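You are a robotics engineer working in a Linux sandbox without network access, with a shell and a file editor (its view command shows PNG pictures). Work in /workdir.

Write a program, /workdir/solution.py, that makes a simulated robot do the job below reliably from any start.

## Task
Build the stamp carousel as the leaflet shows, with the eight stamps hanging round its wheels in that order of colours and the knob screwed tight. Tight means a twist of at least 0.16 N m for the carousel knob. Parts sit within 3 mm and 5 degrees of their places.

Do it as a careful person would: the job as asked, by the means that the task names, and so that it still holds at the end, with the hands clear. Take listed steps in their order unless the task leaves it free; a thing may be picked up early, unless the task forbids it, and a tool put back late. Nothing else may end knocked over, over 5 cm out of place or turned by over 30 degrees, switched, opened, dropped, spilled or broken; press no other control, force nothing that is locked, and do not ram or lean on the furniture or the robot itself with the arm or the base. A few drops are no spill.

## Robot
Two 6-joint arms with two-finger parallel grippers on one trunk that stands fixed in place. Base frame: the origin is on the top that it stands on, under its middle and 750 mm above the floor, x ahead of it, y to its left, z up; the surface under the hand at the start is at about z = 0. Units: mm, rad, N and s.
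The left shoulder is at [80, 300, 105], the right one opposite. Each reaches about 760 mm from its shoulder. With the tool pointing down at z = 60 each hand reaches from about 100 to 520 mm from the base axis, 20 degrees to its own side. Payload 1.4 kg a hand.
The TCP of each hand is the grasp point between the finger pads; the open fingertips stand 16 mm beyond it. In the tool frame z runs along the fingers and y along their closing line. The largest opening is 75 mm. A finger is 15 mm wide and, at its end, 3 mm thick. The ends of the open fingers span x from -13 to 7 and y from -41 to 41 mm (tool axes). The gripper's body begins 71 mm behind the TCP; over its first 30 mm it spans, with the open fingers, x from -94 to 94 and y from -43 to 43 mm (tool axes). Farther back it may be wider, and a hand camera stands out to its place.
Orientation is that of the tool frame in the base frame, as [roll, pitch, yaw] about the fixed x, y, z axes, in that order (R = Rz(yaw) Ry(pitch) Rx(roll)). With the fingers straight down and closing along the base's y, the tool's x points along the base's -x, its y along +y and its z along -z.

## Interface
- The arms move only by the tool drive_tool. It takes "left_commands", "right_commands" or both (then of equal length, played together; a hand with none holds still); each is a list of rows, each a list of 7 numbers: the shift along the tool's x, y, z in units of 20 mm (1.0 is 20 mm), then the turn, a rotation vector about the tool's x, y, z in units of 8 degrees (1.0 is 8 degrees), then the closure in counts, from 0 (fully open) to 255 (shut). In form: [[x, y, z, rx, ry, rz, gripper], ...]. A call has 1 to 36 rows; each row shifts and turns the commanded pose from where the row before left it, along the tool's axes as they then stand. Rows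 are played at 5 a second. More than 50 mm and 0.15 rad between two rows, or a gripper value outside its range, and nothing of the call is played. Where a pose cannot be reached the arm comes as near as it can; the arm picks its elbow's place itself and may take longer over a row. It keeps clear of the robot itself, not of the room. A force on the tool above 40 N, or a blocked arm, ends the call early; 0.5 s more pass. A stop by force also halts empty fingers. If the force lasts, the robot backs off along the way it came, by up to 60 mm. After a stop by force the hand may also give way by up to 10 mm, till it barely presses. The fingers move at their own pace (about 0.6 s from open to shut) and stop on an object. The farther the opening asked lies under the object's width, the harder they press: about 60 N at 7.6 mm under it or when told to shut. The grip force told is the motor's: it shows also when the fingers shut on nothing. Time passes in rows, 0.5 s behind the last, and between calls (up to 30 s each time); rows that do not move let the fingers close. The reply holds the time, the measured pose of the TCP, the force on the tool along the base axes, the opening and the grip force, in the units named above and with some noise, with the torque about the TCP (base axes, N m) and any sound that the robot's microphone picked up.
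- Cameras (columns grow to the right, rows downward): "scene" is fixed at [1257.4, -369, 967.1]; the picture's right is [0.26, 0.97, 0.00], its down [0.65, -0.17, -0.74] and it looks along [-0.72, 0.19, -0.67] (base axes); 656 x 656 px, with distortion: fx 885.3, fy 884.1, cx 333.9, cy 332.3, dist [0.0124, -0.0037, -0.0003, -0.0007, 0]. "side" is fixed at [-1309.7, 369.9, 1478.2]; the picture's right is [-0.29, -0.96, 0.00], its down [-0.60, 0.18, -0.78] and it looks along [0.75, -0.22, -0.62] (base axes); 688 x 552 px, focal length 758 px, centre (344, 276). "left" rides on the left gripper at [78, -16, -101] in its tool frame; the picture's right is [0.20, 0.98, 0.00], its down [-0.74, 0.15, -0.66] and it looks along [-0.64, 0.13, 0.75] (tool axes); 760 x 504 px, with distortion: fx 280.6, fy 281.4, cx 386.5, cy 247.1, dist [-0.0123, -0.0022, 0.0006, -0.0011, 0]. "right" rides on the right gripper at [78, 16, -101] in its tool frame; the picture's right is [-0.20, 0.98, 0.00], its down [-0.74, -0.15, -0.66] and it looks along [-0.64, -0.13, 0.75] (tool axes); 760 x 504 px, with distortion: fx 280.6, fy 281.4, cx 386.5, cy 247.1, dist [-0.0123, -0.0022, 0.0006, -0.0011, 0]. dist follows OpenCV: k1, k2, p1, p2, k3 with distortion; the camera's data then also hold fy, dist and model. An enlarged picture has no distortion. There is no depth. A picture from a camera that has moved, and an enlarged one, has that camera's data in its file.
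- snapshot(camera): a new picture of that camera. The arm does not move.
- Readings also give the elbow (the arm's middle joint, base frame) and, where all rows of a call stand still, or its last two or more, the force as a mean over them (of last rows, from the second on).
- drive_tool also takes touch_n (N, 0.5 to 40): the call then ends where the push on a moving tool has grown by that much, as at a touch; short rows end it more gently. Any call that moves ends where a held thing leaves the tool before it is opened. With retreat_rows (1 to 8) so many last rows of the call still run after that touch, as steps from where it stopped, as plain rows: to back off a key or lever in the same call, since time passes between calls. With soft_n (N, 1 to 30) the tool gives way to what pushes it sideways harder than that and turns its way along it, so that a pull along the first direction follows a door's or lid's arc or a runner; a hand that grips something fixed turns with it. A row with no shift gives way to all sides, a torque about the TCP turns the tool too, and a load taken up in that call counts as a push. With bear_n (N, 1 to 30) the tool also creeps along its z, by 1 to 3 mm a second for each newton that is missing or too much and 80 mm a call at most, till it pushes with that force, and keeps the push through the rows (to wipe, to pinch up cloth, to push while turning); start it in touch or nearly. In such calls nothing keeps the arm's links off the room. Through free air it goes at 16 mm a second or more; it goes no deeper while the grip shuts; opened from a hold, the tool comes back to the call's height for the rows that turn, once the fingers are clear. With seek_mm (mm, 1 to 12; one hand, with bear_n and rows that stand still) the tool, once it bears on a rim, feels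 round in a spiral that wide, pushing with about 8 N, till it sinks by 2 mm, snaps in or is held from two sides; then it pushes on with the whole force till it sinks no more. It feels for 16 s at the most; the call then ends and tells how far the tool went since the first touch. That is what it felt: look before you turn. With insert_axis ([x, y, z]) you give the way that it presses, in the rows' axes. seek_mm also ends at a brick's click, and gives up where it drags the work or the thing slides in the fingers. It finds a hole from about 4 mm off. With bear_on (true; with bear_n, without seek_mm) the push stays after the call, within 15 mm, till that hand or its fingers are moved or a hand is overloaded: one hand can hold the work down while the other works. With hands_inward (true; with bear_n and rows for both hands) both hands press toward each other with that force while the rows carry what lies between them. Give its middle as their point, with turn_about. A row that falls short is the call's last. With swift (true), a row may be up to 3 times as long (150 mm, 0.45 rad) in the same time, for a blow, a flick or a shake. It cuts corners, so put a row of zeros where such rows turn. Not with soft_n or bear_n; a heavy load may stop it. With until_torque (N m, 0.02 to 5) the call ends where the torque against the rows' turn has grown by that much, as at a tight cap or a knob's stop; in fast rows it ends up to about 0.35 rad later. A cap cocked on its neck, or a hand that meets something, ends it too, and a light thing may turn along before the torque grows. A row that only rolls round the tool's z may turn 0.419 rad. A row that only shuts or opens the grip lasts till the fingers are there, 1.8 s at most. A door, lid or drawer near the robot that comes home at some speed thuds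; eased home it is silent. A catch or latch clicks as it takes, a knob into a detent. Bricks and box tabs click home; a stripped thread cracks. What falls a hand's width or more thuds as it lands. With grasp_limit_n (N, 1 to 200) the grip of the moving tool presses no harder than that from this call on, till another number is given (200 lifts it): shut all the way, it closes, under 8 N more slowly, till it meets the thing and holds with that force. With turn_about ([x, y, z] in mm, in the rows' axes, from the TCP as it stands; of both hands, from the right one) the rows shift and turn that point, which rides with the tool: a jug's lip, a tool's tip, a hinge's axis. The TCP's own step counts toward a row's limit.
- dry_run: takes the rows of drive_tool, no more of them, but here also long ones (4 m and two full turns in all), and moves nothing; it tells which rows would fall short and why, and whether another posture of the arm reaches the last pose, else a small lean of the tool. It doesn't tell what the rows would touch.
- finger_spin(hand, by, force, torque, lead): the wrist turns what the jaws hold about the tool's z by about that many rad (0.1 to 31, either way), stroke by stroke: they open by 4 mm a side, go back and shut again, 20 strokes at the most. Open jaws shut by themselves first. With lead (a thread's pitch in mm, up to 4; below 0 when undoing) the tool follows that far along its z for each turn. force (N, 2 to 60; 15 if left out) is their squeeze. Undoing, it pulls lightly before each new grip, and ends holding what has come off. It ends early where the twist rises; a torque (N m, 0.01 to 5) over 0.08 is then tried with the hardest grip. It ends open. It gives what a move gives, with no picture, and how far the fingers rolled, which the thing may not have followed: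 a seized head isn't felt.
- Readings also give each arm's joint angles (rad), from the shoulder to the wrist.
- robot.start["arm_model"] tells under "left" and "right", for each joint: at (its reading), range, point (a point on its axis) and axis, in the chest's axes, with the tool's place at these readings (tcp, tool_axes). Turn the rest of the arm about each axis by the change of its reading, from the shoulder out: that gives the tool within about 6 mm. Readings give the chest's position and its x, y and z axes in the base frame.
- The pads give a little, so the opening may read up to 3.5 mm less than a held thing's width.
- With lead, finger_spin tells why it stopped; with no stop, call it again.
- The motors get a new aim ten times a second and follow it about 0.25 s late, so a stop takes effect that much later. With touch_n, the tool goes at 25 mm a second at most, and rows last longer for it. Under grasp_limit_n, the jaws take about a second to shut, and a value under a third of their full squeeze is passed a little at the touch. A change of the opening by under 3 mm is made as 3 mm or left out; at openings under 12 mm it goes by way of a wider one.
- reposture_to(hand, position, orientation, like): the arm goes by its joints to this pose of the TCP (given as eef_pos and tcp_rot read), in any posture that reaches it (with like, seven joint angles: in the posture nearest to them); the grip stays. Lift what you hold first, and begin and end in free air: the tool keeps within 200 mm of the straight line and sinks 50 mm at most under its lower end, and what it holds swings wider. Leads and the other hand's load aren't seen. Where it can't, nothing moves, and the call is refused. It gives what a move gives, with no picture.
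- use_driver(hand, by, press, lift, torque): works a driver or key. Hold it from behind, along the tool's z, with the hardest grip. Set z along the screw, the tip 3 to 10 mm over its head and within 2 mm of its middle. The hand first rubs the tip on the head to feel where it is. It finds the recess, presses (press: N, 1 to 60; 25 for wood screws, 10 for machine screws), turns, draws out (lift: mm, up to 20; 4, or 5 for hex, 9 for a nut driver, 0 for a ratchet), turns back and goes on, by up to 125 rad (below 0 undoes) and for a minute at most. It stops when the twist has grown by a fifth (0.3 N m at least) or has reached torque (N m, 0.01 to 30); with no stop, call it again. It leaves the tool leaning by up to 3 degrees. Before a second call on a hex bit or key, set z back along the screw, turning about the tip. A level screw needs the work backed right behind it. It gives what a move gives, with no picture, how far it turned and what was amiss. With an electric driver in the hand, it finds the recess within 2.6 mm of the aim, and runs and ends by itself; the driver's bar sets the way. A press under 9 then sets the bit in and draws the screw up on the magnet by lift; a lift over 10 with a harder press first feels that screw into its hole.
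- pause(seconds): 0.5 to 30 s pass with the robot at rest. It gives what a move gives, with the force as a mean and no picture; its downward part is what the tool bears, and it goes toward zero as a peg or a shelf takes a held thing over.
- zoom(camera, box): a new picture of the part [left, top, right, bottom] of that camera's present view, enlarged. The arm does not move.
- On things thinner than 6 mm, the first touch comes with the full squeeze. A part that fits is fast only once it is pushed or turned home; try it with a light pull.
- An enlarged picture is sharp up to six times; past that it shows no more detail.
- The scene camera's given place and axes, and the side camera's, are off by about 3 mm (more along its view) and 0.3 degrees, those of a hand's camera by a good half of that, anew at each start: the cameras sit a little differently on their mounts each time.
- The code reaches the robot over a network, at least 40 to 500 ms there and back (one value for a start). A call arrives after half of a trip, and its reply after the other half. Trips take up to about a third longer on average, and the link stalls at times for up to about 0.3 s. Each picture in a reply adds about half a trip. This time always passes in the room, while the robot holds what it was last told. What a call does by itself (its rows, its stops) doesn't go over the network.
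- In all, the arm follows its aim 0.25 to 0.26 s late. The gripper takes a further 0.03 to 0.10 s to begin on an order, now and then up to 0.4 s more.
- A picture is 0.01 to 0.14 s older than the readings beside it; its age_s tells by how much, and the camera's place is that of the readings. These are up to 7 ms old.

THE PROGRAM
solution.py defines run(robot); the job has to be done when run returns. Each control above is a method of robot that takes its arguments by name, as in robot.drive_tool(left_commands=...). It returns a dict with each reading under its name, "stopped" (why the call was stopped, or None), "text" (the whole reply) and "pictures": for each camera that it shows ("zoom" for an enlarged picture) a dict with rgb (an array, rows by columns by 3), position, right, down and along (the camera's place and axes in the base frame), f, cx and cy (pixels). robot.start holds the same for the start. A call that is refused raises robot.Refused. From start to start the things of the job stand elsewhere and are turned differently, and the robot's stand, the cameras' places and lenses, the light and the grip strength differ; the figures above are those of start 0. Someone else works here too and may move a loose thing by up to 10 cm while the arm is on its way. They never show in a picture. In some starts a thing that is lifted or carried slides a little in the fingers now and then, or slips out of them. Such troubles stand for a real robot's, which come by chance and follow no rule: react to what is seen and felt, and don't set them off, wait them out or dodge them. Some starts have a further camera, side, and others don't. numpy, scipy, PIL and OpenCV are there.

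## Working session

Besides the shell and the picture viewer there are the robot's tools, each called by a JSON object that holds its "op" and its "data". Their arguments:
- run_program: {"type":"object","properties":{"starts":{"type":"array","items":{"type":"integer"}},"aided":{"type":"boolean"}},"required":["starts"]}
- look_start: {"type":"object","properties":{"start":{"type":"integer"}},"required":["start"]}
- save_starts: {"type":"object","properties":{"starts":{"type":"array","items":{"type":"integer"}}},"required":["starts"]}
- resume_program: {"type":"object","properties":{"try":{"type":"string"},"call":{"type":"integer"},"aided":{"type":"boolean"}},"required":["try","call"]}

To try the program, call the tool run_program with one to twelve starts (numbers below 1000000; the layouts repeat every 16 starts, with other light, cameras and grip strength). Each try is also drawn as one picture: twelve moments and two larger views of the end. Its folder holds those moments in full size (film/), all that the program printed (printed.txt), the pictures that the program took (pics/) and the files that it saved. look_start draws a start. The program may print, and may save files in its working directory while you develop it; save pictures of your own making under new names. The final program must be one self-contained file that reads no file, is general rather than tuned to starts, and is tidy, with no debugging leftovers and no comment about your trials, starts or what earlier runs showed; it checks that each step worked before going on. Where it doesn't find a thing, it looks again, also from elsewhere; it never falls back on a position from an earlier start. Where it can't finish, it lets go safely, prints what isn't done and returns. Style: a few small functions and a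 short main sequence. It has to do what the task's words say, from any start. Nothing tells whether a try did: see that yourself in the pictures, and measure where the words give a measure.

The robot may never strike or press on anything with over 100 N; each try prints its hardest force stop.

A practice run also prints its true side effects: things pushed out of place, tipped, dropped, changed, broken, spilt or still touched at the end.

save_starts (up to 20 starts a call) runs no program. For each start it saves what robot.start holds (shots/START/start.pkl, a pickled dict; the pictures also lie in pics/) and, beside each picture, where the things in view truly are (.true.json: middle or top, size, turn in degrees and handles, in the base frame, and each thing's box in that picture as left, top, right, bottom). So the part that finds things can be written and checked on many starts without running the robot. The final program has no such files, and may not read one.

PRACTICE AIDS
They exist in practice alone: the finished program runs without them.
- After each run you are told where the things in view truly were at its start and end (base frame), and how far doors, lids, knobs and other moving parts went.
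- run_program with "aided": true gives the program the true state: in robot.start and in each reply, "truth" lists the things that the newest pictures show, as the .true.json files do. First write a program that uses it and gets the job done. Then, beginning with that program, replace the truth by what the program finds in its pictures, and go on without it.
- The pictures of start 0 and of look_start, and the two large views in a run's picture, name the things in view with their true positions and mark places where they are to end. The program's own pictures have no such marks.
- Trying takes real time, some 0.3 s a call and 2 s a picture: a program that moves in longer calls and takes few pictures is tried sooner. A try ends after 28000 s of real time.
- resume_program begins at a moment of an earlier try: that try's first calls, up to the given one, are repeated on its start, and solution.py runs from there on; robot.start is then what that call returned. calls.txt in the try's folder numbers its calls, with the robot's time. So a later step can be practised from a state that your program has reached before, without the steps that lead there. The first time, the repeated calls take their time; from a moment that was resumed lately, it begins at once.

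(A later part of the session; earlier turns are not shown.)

```bash
cd /workdir && cat src/70_see.py
```

```text
# ---------------------------------------------------------------- looking about

SURVEY = np.array([[-71, -31, 107, 80, 16, 95], [2, -35, 103, 82, 0, 76], [5, -31, 106, 81, -12, -49],
                   [30, -10, 100, 83, -12, -50], [52, -14, 121, 76, 62, -74], [22, -41, 127, 74, 53, -109]]) * DEG


def travel(cell, arm, goal, without=()):
    if goal is None:
        raise Trouble("a place is out of reach")
    arm.swing(*Space(cell, arm, without).route(goal, max(arm.gap, arm.opening), arm.held))


def first_sight(cell):
    """Sightings of the foot from wherever it first shows."""
    for turn, least in product((0, -25, 25), (0.7,)):
        found = []
        for arm in cell.arms:
            goal = mirrored(HOME + [turn * DEG, 0, 0, 0, 0, 0], arm.side)
            arm.swing(np.r_[arm.aim[0], goal[1:]], goal)
            view = arm.view(arm.zoom([0, 0, *arm.size]))
            if foot := find_foot(view):
                found.append((foot.score, sighting(arm, view, foot)))
                draw(view, [foot], "first sight")  # DEBUG
        score, seen = max(found, key=lambda f: f[0], default=(0, None))
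        debug("first sight", [f[0] for f in found])  # DEBUG
        if score > least:
            return [seen]
    raise Trouble("the foot is not to be seen")


def get_bearings(cell):
    """Finds the foot, and calibrates both arms on it."""
    sightings = first_sight(cell)
    cell.built = [Part(FOOT, frame(p=calibrate(cell.arms, sightings)))]
    cell.note_places()
    for arm in sorted(cell.arms, key=lambda a: a is not sightings[0][0]):
        for aside, back in ((0, 200), (-35, 150), (35, 150), (0, 100)):
            foot = cell.built[0]
            q = vantage(arm, foot.at(0), bearing(foot.at(0) - shoulder_axis(arm.side)) + aside * DEG, back)
            if q is None or Space(cell, arm).room(q, OPEN) < 20:
                continue
            travel(cell, arm, q)
            known = any(seen[0] is arm for seen in sightings)
            view = arm.look(foot.box(20)) if known else arm.view(arm.zoom([0, 0, *arm.size]))
            seen = fit_foot(view, foot) if known else find_foot(view)
            draw(view, [seen], "bearings")  # DEBUG
            if seen and seen.score > 0.65:
                sightings.append(sighting(arm, view, seen))
                foot.pose = frame(p=calibrate(cell.arms, sightings))
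        arm.perch = perch_for(arm, cell.built[0])
        travel(cell, arm, arm.perch)
    return sightings


def panoramas(cell):
    """(arm, view, posture) from each survey posture; these are turned a little differently each time."""
    taken, turn = [], next(cell.survey_turns)
    for arm in cell.arms:
        for q in SURVEY + [turn, 0, 0, 0, 0, 0]:
            if Space(cell, arm).room(mirrored(q, arm.side), OPEN, arm.held) > 15:
                travel(cell, arm, mirrored(q, arm.side))
                taken.append((arm, arm.panorama(), arm.q))
        travel(cell, arm, arm.perch)
    return taken


def recalibrate(cell, taken, sightings):
    """Adds the panoramas' sightings of the bare foot to the calibration, and moves their cameras to match."""
    foot = cell.built[0]
    for arm, view, q in taken:
        if view.sees(foot.at(np.array([[0], [100]]))).all() and (seen := fit_foot(view, foot)).score > 0.7:
            sightings.append((arm, q, sighting(arm, view, seen)[2]))
    foot.pose = frame(p=calibrate(cell.arms, sightings))
    for arm, view, q in taken:
        view.pose = arm.pose(q) @ arm.mount


def survey(cell, sightings=None):
    """Finds the parts that are neither on the carousel nor in a hand; looks again while some are missing or doubtful."""
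    placed_already = cell.built + [arm.held for arm in cell.arms if arm.held]
    names = [name for name in COLOURS if name not in [p.name for p in placed_already]]
    counts = {shape: count - sum(p.shape is shape for p in placed_already)
              for shape, count in ((LARGE_WHEEL, 1), (SMALL_WHEEL, 1), (STAMP, 8), (TUBE, 2), (KNOB, 1))}
    taken = []
    for again in range(3):
        taken += panoramas(cell)
        if sightings and not again:
            recalibrate(cell, taken, sightings)
        views = [copy(view) for _, view, _ in taken]
        for view in views:
            view.cover(np.vstack([p.cylinders() for p in cell.built]))
        cell.loose = [part for shape, count in counts.items() for part in find_parts(views, shape, count)]
        if sum(part.score > 0.7 for part in cell.loose) == sum(counts.values()):
            break
    if stamps := [p for p in cell.loose if p.shape is STAMP]:
        name_stamps(stamps, names)
    cell.note_places()
    for p in cell.loose: debug("found", p.name or p.shape.height, p.middle(), p.pose[:3, 2], p.score)  # DEBUG
    for view in views: draw(view, cell.loose, "survey")  # DEBUG


def spot(cell, arm, part, reach):
    """Looks at a part that is to be taken, and updates its pose and those of its neighbours."""
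    view = arm.look(part.box(15 + 4 * reach))
    near = [p for p in cell.built + cell.loose if p is not part and norm(p.middle() - part.middle()) < 170]

    def fitted(guess):
        fitting = Fit([guess, *near])
        fitting.search(view, fitting.free(fitting.parts, part.middle(), spread([reach] * 3 + [0.002 * reach] * 2 + [0])))
        for p in fitting.parts:
            if p not in cell.built:
                doubt = rest_doubt(p, 0.6 * reach) if p is not guess or part in cell.loose else play_in(arm.other, reach)
                fitting.search(view, fitting.free([p], p.middle(), doubt))
        fitting.align([view])
        return fitting.share([guess]), fitting

    either_way = reach > 5 and part in cell.loose and (part.shape is KNOB or part.shape is STAMP and part.lying())
    shares = [fitted(guess) for guess in ([part, part.flipped()] if either_way else [part])]
    share, fitting = max(shares, key=lambda pair: pair[0])
    seen = fitting.placed(fitting.parts[0])
    draw(view, [fitting.placed(p) for p in fitting.parts], "spot")  # DEBUG
    debug("spot", arm.name, np.array([s[0] for s in shares]), seen.middle() - part.middle(), "in hand", apply(inv(arm.pose()), seen.middle()), np.array([fitting.share([p]) for p in near]))  # DEBUG
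    if share < 0.45:
        raise Trouble("a part is not where it was")
    part.pose = seen.pose
    for p in near:
        if p in cell.loose:
            p.pose = fitting.placed(p).pose


def play_in(arm, reach):
    """How far a part may have slid in the fingers."""
    return spread(np.array([1, 0.5, 1, 0.01, 0.04, 0.015]) * reach, arm.pose()[:3, :3])


def look_at_load(cell, arm, reach=2.0):
    """Finds how the held part sits in the fingers."""
    view = arm.look(arm.load()[0].box(15))
    seen = fit(view, arm.load()[0], play_in(arm, reach), centre=arm.pose()[:3, 3])
    draw(view, [seen], "load")  # DEBUG
    debug("load", arm.name, seen.score, apply(inv(arm.pose()), seen.middle()) - arm.held.middle(), rotvec((seen.pose @ inv(arm.load()[0].pose))[:3, :3]) @ arm.pose()[:3, :3] / DEG)  # DEBUG
    if seen.score > 0.45:
        arm.held = seen.moved(inv(arm.pose()))
    return seen.score


def wheel_groups(cell):
    """Each wheel on the carousel with the stamps that hang on it."""
    return [[wheel] + [p for p in cell.built if p.shape is STAMP and abs(p.at(46)[2] - wheel.at(DISC)[2]) < 25]
            for wheel in cell.built if wheel.shape.slots]


def move_all(parts, motion):
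    for part in parts:
        part.pose = motion @ part.pose


def measure(cell, arm, focus, reach=1.5, checked=()):
    """Finds the carousel and the held part as the arm sees them, with the other arm's camera as a second eye.

    Returns each of the parts to be checked as it is seen by itself.
    """
    foot, load = cell.built[0], arm.load()
    points = np.vstack([*(p.box(10) for p in cell.built[1:] + load), foot.at(ROD_TOP + 10), foot.box(5)[::2]])
    own, second = arm.look(points), arm.other.look(points)
    fitting = Fit(cell.built + load)
    freedoms = [fitting.free(cell.built, focus, spread(np.array([1, 1, 1, 0.003, 0.003, 0]) * reach))]
    freedoms += [fitting.free(group, foot.at(0), spread([0, 0, 0, 0, 0, 0.02 * reach], foot.pose[:3, :3]))
                 for group in wheel_groups(cell)]
    freedoms += [fitting.free(load, arm.pose()[:3, 3], play_in(arm, 0.4 * reach + 0.6))] if load else []
    for freedom in freedoms:
        fitting.search(own, freedom)
    fitting.search(second, fitting.free(cell.built + load, focus, spread([4, 4, 4, 0.012, 0.012, 0.012]), second))
    fitting.align([own, second])
    if fitting.share(cell.built, second) < 0.4:
        fitting.align([own])
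    for view in (own, second): draw(view, [fitting.placed(p, view) for p in fitting.parts], "measure")  # DEBUG
    debug("measure", arm.name, np.array([fitting.share(ps, v) for ps in (cell.built, load) for v in (own, second)]), *(np.r_[f.x[:3], f.x[3:] / DEG].round(1) if norm(f.doubt[:3]) > 1e-4 else f.x[5:] / DEG for f in fitting.freedoms))  # DEBUG
    debug("   truth", near_foot(arm.robot.last))  # DEBUG
    if fitting.share(cell.built) < 0.5:
        raise Trouble("the carousel is not where it was")
    if load and fitting.share(load) < 0.4:
        raise Trouble("the part in the fingers is not to be made out")
    if load:
        arm.held = fitting.placed(load[0]).moved(inv(arm.pose()))
    poses = [fitting.placed(part).pose for part in cell.built]
    for part in checked:
        fitting.free([part], part.middle(), spread([1.5, 1.5, 2, 0.03, 0.03, 0]))
    if checked:
        fitting.align([own, second])
    seen = [replace(fitting.placed(part), score=fitting.share([part])) for part in checked]
    for part, pose in zip(cell.built, poses):
        part.pose = pose
    for p, s in zip(checked, seen): debug("   CHECK", p.name, fitting.share([p], own), fitting.share([p], second), s.middle() - p.middle(), rotvec((s.pose @ inv(p.pose))[:3, :3]) / DEG)  # DEBUG
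    return seen


def misplaced(cell, arm, parts):
    """Those of the carousel's parts that are not seen in their places."""
    seen = measure(cell, arm, parts[-1].middle(), 2.5, parts)
    return [part for part, found in zip(parts, seen) if found.score < 0.45 or norm(found.middle() - part.middle()) > 2.5]


def straighten(cell):
    """Stands the model of the carousel upright on the table again, where the last look had it."""
    foot = cell.built[0]
    move_all(cell.built, frame(rot(bearing(foot.pose[:, 0]) * Z), foot.at(90) * [1, 1, 0]) @ inv(foot.pose))


def match(views, parts):
    """How well the outlines of these parts lie on the views' edges."""
    edges = [[np.vstack(e) for e in zip(*(view.outline(part, parts, 5) for part in parts))] for view in views]
    return sum(view.scores(*e, np.zeros((1, 1, 3)), 3)[0] for view, e in zip(views, edges) if len(e[0]))


def find_carousel(cell):
    """Finds the carousel again from the perches, though it may have been pushed aside and its wheels turned."""
    foot = cell.built[0]
    views = [arm.look(foot.box(130)) for arm in cell.arms]
    ways = np.array(list(product(range(-120, 121, 4), range(-120, 121, 4), [0])))
    fits = 0
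    for view in views:
        points, tangents = (np.vstack(e) for e in zip(*(view.outline(part, cell.built, 5) for part in cell.built)))
        fits += maximum_filter(view.scores(points, tangents, ways[:, None], 3).reshape(61, 61), 2) if len(points) else 0
    move_all(cell.built, frame(p=ways[np.argmax(fits)]))
    for group in wheel_groups(cell):
        angles = np.arange(-180, 180, 4) * DEG / (1 if 1 < len(group) <= group[0].shape.slots else group[0].shape.slots)
        turns = [twist(np.r_[0, 0, 0, angle * Z], foot.at(0)) for angle in angles]
        move_all(group, max(turns, key=lambda turn: match(views, [part.moved(turn) for part in group])))
    debug("carousel", ways[np.argmax(fits)], np.max(fits))  # DEBUG
    measure(cell, min(cell.arms, key=lambda arm: norm(foot.at(0) - shoulder_axis(arm.side))), foot.at(90), 4)
    straighten(cell)
    cell.note_places()
    for arm in cell.arms:
        arm.perch = perch_for(arm, foot)
        travel(cell, arm, arm.perch)
```

```bash
cd /workdir && cat src/80_act.py src/85_knob.py src/99_debug.py; cat dev/main1.py; cat dev/ed.py
```

```text
# ---------------------------------------------------------------- handling the parts

SQUEEZE = 25


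def draw_near(cell, grasp, part):
    """Brings the open hand to where its approach begins, and looks."""
    arm = grasp.arm
    arm.opening = grasp.opening()
    travel(cell, arm, arm.joints(backed(grasp.pose(part), STAND_OFF)))
    spot(cell, arm, part, 6)


def take(cell, grasp, part):
    """Brings the fingers round the part, looking on the way, and shuts them."""
    arm = grasp.arm
    arm.glide(backed(grasp.pose(part), 60))
    with arm.way_out(arm.goal, opening=grasp.opening()):
        arm.creep(backed(grasp.pose(part), 32), step=14, tolerance=3)
        spot(cell, arm, part, 2.5)
        arm.creep(grasp.pose(part), step=6, tolerance=1)
        spot(cell, arm, part, 1.5)
        if norm((grasp.pose(part) - arm.pose())[:3, 3]) > 1.6:
            arm.creep(grasp.pose(part), tolerance=1)
        arm.grip(0, SQUEEZE)
        debug("gripped", arm.name, arm.gap, grasp.width(), arm.reply[arm.name + "_gripper_force"], "off", apply(inv(arm.pose()), grasp.pose(part)[:3, 3]))  # DEBUG
        if not -5 < arm.gap - grasp.width() < 2.5:
            raise Trouble("the fingers did not shut on the part")
    held = part.moved(inv(arm.pose()))
    arm.held, arm.grasp = held.moved(frame(p=-held.at(grasp.hold[0])[1] * Y)), grasp


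def pick(cell, grasp, part):
    """Lifts the part, unless a look from near by shows that this grasp won't do; tells which."""
    arm, other = grasp.arm, grasp.arm.other
    if min(gap_between(arm.balls(arm.joints(pose), OPEN), other.balls(other.q, OPEN)) for pose, _, _ in grasp.stops(part)) < 70:
        travel(cell, other, other.away)
    axis = part.pose[:3, 2]
    draw_near(cell, grasp, part)
    if axis @ part.pose[:3, 2] < 0.9 or pick_cost(Space(cell, arm, [part]), grasp, part) > grasp.cost + 20:
        return False
    take(cell, grasp, part)
    cell.loose.remove(part)
    cell.taken.append(part)
    for pose, step in zip(lift_poses(arm.goal), (4, 7, 15)):
        arm.glide(pose, step=step)
    look_at_load(cell, arm)
    return True


def post_watch(cell, arm):
    """Brings the other arm back to its perch."""
    if abs(arm.other.aim - arm.other.perch).max() > 0.01:
        travel(cell, arm, arm.perch)
        travel(cell, arm.other, arm.other.perch)


def let_go(arm, spare=10):
    arm.grip(arm.grasp.width() + spare)
    part, arm.held = arm.load()[0], None
    return part


def hand_over(cell, giver, place):
    """Passes the held part to the other arm, which takes it the way it has to be fitted."""
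    travel(cell, giver, giver.perch)
    plan = handover_plan(cell, giver.grasp, giver.load()[0], place)
    if not plan:
        raise Trouble("no way to hand the part over")
    _, shown, taking = plan
    travel(cell, giver, giver.joints(giver.grasp.pose(shown)))
    look_at_load(cell, giver)
    part = giver.load()[0]
    draw_near(cell, taking, part)
    take(cell, taking, part)
    let_go(giver)
    giver.glide(backed(giver.goal, 60))
    taking.arm.glide(backed(taking.arm.goal, 30))
    travel(cell, giver, giver.perch)
    look_at_load(cell, taking.arm)
    return taking.arm


def turn_at(arm, place):
    """How the held part is best turned at its place."""
    if not (plan := place.plan(arm.grasp, arm.held)):
        raise Trouble("the part's place is out of reach")
    return plan[1]


def thread(cell, arm, place):
    """Puts the held part over the rod's threaded end, from where it slides down by itself."""
    turn = turn_at(arm, place)

    def over(height):
        return spun(place.at(ROD_TOP + height), turn) @ inv(arm.held.pose)

    travel(cell, arm, arm.joints(over(25)))
    with arm.way_out(over(25)):
        for reach in (4, *[1.5] * 11):
            measure(cell, arm, place.at(ROD_TOP)[:3, 3], reach)
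            *aside, height = apply(inv(place.at(ROD_TOP)), arm.load()[0].at(0))
            debug("over the rod", np.array([*aside, height]), (inv(place.at(0)) @ arm.load()[0].pose)[:2, 2] / DEG)  # DEBUG
            if height < -5 and norm(aside) < 2.5:
                held = arm.held
                part = let_go(arm, 4)
                arm.grip(arm.grasp.width() - 8)
                if arm.gap < arm.grasp.width() - 5:
                    break
                debug("STUCK on the rod")  # DEBUG
                arm.held = held
                arm.grip(0)
                arm.glide(over(0))
            elif height < 8 and norm(aside) < (1.1 if height > -2 else 2.5):
                arm.creep(over(-8), step=3, tolerance=9, gain=np.array([0.8, 0.8, 0.3]))
            else:
                arm.creep(over(4), step=5, tolerance=0.7)
        else:
            raise Trouble("the part does not go over the rod")
    arm.grip(arm.grasp.opening())
    return replace(part, pose=spun(place.seat(), bearing((inv(place.seat()) @ part.pose)[:, 0])))


def hang(cell, arm, place):
    """Slides the held stamp into its slot and lowers it into the seat."""
    turn = turn_at(arm, place)

    def at(out, up):
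        return spun(place.at(out, up), turn) @ inv(arm.held.pose)

    travel(cell, arm, arm.joints(at(50, 15)))
    for out, reach in ((29, 4), (19, 1.5)):
        measure(cell, arm, place.at(0, 46)[:3, 3], reach)
        debug("before the slot", apply(inv(place.seat()), arm.load()[0].at(40)) - 40 * Z)  # DEBUG
        arm.creep(at(out, 8), step=5, tolerance=0.8)
    with arm.way_out(at(19, 8), at(50, 15)):
        arm.creep(at(10, 8), step=4, tolerance=9)
        for _ in range(3):
            arm.creep(at(0, 7), step=3.5, tolerance=1.5, gain=0.5)
            measure(cell, arm, place.at(0, 46)[:3, 3])
            out, aside, _ = apply(inv(place.seat()), arm.load()[0].at(40))
            debug("in the slot", out, aside, _ - 40, arm.miss())  # DEBUG
            if -3.5 < out < 1.5 and abs(aside) < 3:
                break
        else:
            raise Trouble("the stamp did not go into its slot")
        arm.creep(at(0, 2), step=3, tolerance=2, gain=0.5)
    return replace(let_go(arm), pose=place.seat())


def put_down(cell, arm):
    """Stands the held part where it, or a stamp, was taken from, and lets go."""
    space, options = Space(cell, arm), []
    for former, turn in product(cell.taken, np.arange(0, 360, 20) * DEG):
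        if former.shape in (STAMP, arm.held.shape):
            pose = frame(rot(turn * Z), [*former.middle()[:2], former.floor()]) @ inv(arm.held.pose)
            stops = [(shifted(pose, 30 * Z), arm.gap, arm.held), *((backed(pose, way), arm.grasp.opening(), None) for way in (0, 50))]
            options.append((space.cost(stops, former.floor()), pose))
    if not (best := cheapest(options)):
        raise Trouble("no place to put the part down")
    travel(cell, arm, arm.joints(shifted(best[1], 30 * Z)))
    arm.creep(shifted(best[1], -3 * Z), tolerance=9, gain=np.array([0.8, 0.8, 0.3]))
    cell.loose.append(let_go(arm))
    arm.glide(backed(arm.goal, 50))
    travel(cell, arm, arm.perch)


def fetch(cell, place_for):
    """Picks up the handiest of the loose parts for which there is a place; returns the arm that holds it."""
    for _ in range(4):
        plan = cheapest((*plan, part) for part in cell.loose if place_for(part) and (plan := plan_for(cell, part, place_for(part))))
        if not plan:
            raise Trouble("the part is not to be seen, or not to be reached")
        _, grasp, part = plan
        debug("plan", part.name, plan[0], grasp.arm.name, grasp.hold, grasp.tilt / DEG)  # DEBUG
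        if pick(cell, grasp, part):
            post_watch(cell, grasp.arm)
            return grasp.arm
        travel(cell, grasp.arm, grasp.arm.perch)
        post_watch(cell, grasp.arm)
    raise Trouble("no grasp suits the part")
# ---------------------------------------------------------------- the knob

KNOB_CAUGHT, KNOB_SEATED = 178.7, 172.5     # its heights when the thread has just taken it, and when it is home
TIGHT = 0.25                                # N m; with a margin for the torque reading


def catch_thread(cell, arm, place):
    """Sets the knob on the rod and turns it with a light push, each time a little aside, till it sinks onto the thread."""
    turn = turn_at(arm, place)

    def over(height, twirl, aside=0):
        return shifted(spun(place.at(ROD_TOP + height), turn + twirl * place.twirl), aside) @ inv(arm.held.pose)

    def sunk(reach=1.5):
        measure(cell, arm, place.at(ROD_TOP)[:3, 3], reach)
        debug("over the thread", apply(inv(place.at(ROD_TOP)), arm.load()[0].at(0)), (inv(place.at(0)) @ arm.load()[0].pose)[:2, 2] / DEG, arm.reply[arm.name + "_ft_force"])  # DEBUG
        *aside, height = apply(inv(place.seat()), arm.load()[0].at(0))
        return height < 1 and norm(aside) < 2

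    travel(cell, arm, arm.joints(over(25, 0)))
    with arm.way_out(over(25, 0)):
        sunk(4)
        for attempt in range(10):
            aside = 0.4 * np.sqrt(attempt) * level(2.4 * attempt)
            arm.creep(over(5, 0), step=8, tolerance=3)
            for height in (4, 2):
                arm.creep(over(height, 1, aside), tolerance=0.6)
                sunk()
            for step, twirl in enumerate(np.linspace(0.9, -1, 12), 1):
                arm.glide(over(KNOB_CAUGHT - ROD_TOP, twirl, aside), np.array([0.8, 0.8, 0.2]))
                if step % 3 == 0 and sunk():
                    return replace(let_go(arm), pose=place.seat())
        raise Trouble("the knob does not take the thread")


def widest_stroke(cell, knob):
    """The grasps, 10 degrees apart, along the widest clockwise stroke that an arm can make round the knob."""
    strokes = []
    for arm, tilt in product(cell.arms, np.arange(25, 51, 5) * DEG):
        space = Space(cell, arm, [knob, cell.built[0]], (arm.other.perch, OPEN))
        facing = bearing(knob.at(0) - shoulder_axis(arm.side)) - bearing(knob.pose[:, 0])
        grasps = [Grasp(arm, KNOB.holds[0], tilt, facing - turn) for turn in np.arange(-90, 91, 10) * DEG]
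        for free, run in groupby(grasps, lambda g: space.cost([(g.pose(knob), g.opening(), None)]) < 25):
            run = list(run)
            if free and np.isfinite(space.cost([(backed(run[len(run) // 2].pose(knob), 50), OPEN, None)])):
                strokes.append(run)
    if not strokes:
        raise Trouble("the knob is out of reach")
    return max(strokes, key=lambda run: len(run) - 8 * run[0].tilt)


def wind(arm, knob, grasps, gain=0.6):
    """Takes the hand round the knob through the grasps, pressing down a little; yields the torque against each step."""
    for grasp in grasps:
        arm.glide(shifted(grasp.pose(knob), -Z), np.array([gain, gain, 0.3]))
        yield arm.reply[arm.name + "_ft_torque"][2]


def screw_down(cell):
    """Turns the knob stroke by stroke till it is home and tight; squeezes harder where the fingers only slip."""
    knob, rod = cell.built[-1], OnRod(cell, KNOB_SEATED)
    stroke = widest_stroke(cell, knob)
    middle = len(stroke) // 2
    arm, squeeze, height = stroke[0].arm, 15, knob.at(0)[2]
    debug("stroke", arm.name, stroke[0].tilt / DEG, len(stroke))  # DEBUG
    arm.opening = stroke[0].opening()
    travel(cell, arm, arm.joints(backed(stroke[middle].pose(knob), 50)))
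    measure(cell, arm, knob.middle(), 4)
    with arm.way_out(stroke[middle].pose(knob), arm.goal, opening=arm.opening):
        arm.creep(stroke[middle].pose(knob), step=10, tolerance=1.5)
        list(wind(arm, knob, stroke[middle::-3] + stroke[:1]))
        friction = list(wind(arm, knob, stroke[1:]))
        for count in range(int(450 / len(stroke))):
            list(wind(arm, knob, stroke[-3::-4]))
            arm.creep(stroke[0].pose(knob), tolerance=1)
            if count % 3 == 0:
                before, height = height, apply(inv(rod.at(0)), measure(cell, arm, knob.middle(), 1.5, [knob])[0].at(0))[2]
                knob.pose = rod.at(height)
                squeeze = 25 if height < KNOB_SEATED + 1.5 else squeeze
import pickle, time, os
np.set_printoptions(precision=2, suppress=True, linewidth=170)
_LOG = []


def debug(*a, quiet=False):
    with open("debug.txt", "a") as f:
        print(*[round(float(x), 2) if isinstance(x, (float, np.floating)) else x for x in a], file=f)


def draw(view, parts, name=None, in_front=(), im=None, col=(255, 0, 255)):
    if im is None:
        im = view.rgb[..., ::-1].copy()
        im[~view.mask] = im[~view.mask] * 0.8 + [40, 0, 0]
    for part in parts:
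        for u in view.px(view.outline(part, [*parts, *in_front], 5)[0]) if part else ():
            cv2.circle(im, tuple(int(x * 16) for x in u), 12, col, -1, cv2.LINE_AA, 4)
    if name:
        os.makedirs("dbg", exist_ok=True)
        _LOG.append(name)
        cv2.imwrite(f"dbg/{len(_LOG):03d}_{name.replace(' ', '_')}.jpg", im)
    return im


def near_foot(reply):
    """The truth of what is on or near the carousel."""
    ts = reply.get("truth") or []
    foot = [t for t in ts if "foot" in t["name"]]
    return " ".join(f"{t['name'].split()[0]}{[int(v) for v in t['centre']]}t{t.get('tilt')}y{t['yaw']:.0f}" for t in ts if foot and norm(np.subtract(t["centre"], foot[0]["centre"])[:2]) < 110 and "board" not in t["name"])


class Counted:
    """The robot, with its calls counted and its newest truth kept."""

    def __init__(self, robot, first=0):
        self.robot, self.start, self.calls, self.last = robot, robot.start, first, robot.start
        self.Refused = robot.Refused

    def __getattr__(self, name):
        def call(**kw):
            self.calls += 1
            reply = getattr(self.robot, name)(**kw)
            if reply.get("pictures"):
                self.last = reply
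            if name == "drive_tool":
                for line in reply["text"].splitlines():
                    if "sound" in line or "heard" in line or "microphone" in line:
                        debug("SOUND", self.calls, line)
            return reply
        return call


def save_state(cell, tag):
    robot = cell.arms[0].robot
    shapes = {id(globals()[n]): n for n in ("FOOT", "TUBE", "STAMP", "KNOB", "LARGE_WHEEL", "SMALL_WHEEL")}
    enc = lambda p: p and (shapes[id(p.shape)], p.pose, p.name, p.colour)
    arms = [{**{k: v for k, v in vars(a).items() if k not in ("robot", "other", "held", "grasp", "reply", "lens")}, "held": enc(a.held),
             "lens": {k: v for k, v in a.lens.items() if k != "rgb"},
             "grasp": a.grasp and (a.grasp.hold, a.grasp.tilt, a.grasp.turn)} for a in cell.arms]
    pickle.dump((arms, [enc(p) for p in cell.built], [enc(p) for p in cell.loose], cell.visited), open(f"state_{tag}.pkl", "wb"))
    debug("=== state", tag, "call", getattr(robot, "calls", None), "time", cell.arms[0].reply["time"], cell.arms[1].reply["time"], "real", round(time.time() - _T0))


def load_state(robot, path):
    arms, built, loose, visited = pickle.load(open(path, "rb"))
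    dec = lambda e: e and Part(globals()[e[0]], *e[1:])
    cell = Cell.__new__(Cell)
    cell.arms, cell.built, cell.loose, cell.visited = [Arm.__new__(Arm) for a in arms], [dec(e) for e in built], [dec(e) for e in loose], visited
    for a, d, o in zip(cell.arms, arms, cell.arms[::-1]):
        a.lead = np.zeros(6)
        vars(a).update(d, robot=robot, other=o, held=dec(d["held"]), grasp=d["grasp"] and Grasp(a, *d["grasp"]), reply={"time": 0})
    return cell


_T0 = time.time()
def run(robot):
    robot = Counted(robot)
    cell = Cell(robot)
    try:
        survey(cell, get_bearings(cell))
        save_state(cell, "survey")
        for base, wheel, names in ((18, LARGE_WHEEL, ("red", "blue", "green", "yellow", "black")), (95, SMALL_WHEEL, ("orange", "white", "purple"))):
            for shape, height in ((TUBE, base), (wheel, base + 55)):
                fit_part(cell, [(p, OnRod(cell, height)) for p in cell.loose if p.shape is shape], thread)
                save_state(cell, f"rod{height}")
            slots = slots_for(cell, cell.built[-1], names)
            for _ in names:
                fit_part(cell, [(p, slots[p.name]) for p in cell.loose if p.name in slots], hang)
                save_state(cell, cell.built[-1].name)
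        fetch(cell, [(p, OnRod(cell, 172)) for p in cell.loose])
        save_state(cell, "knob")
    except Trouble as t:
        print("trouble", t)
def edit(p, *pairs):
    p='/workdir/src/'+p; s=open(p).read()
    for a,b in pairs:
        if isinstance(a,tuple): i=s.index(a[0]); a=s[i:s.index(a[1],i+1) if a[1] else None]
        assert s.count(a)==1,(p,a[:60],s.count(a))
        s=s.replace(a,b)
    open(p,'w').write(s)
```

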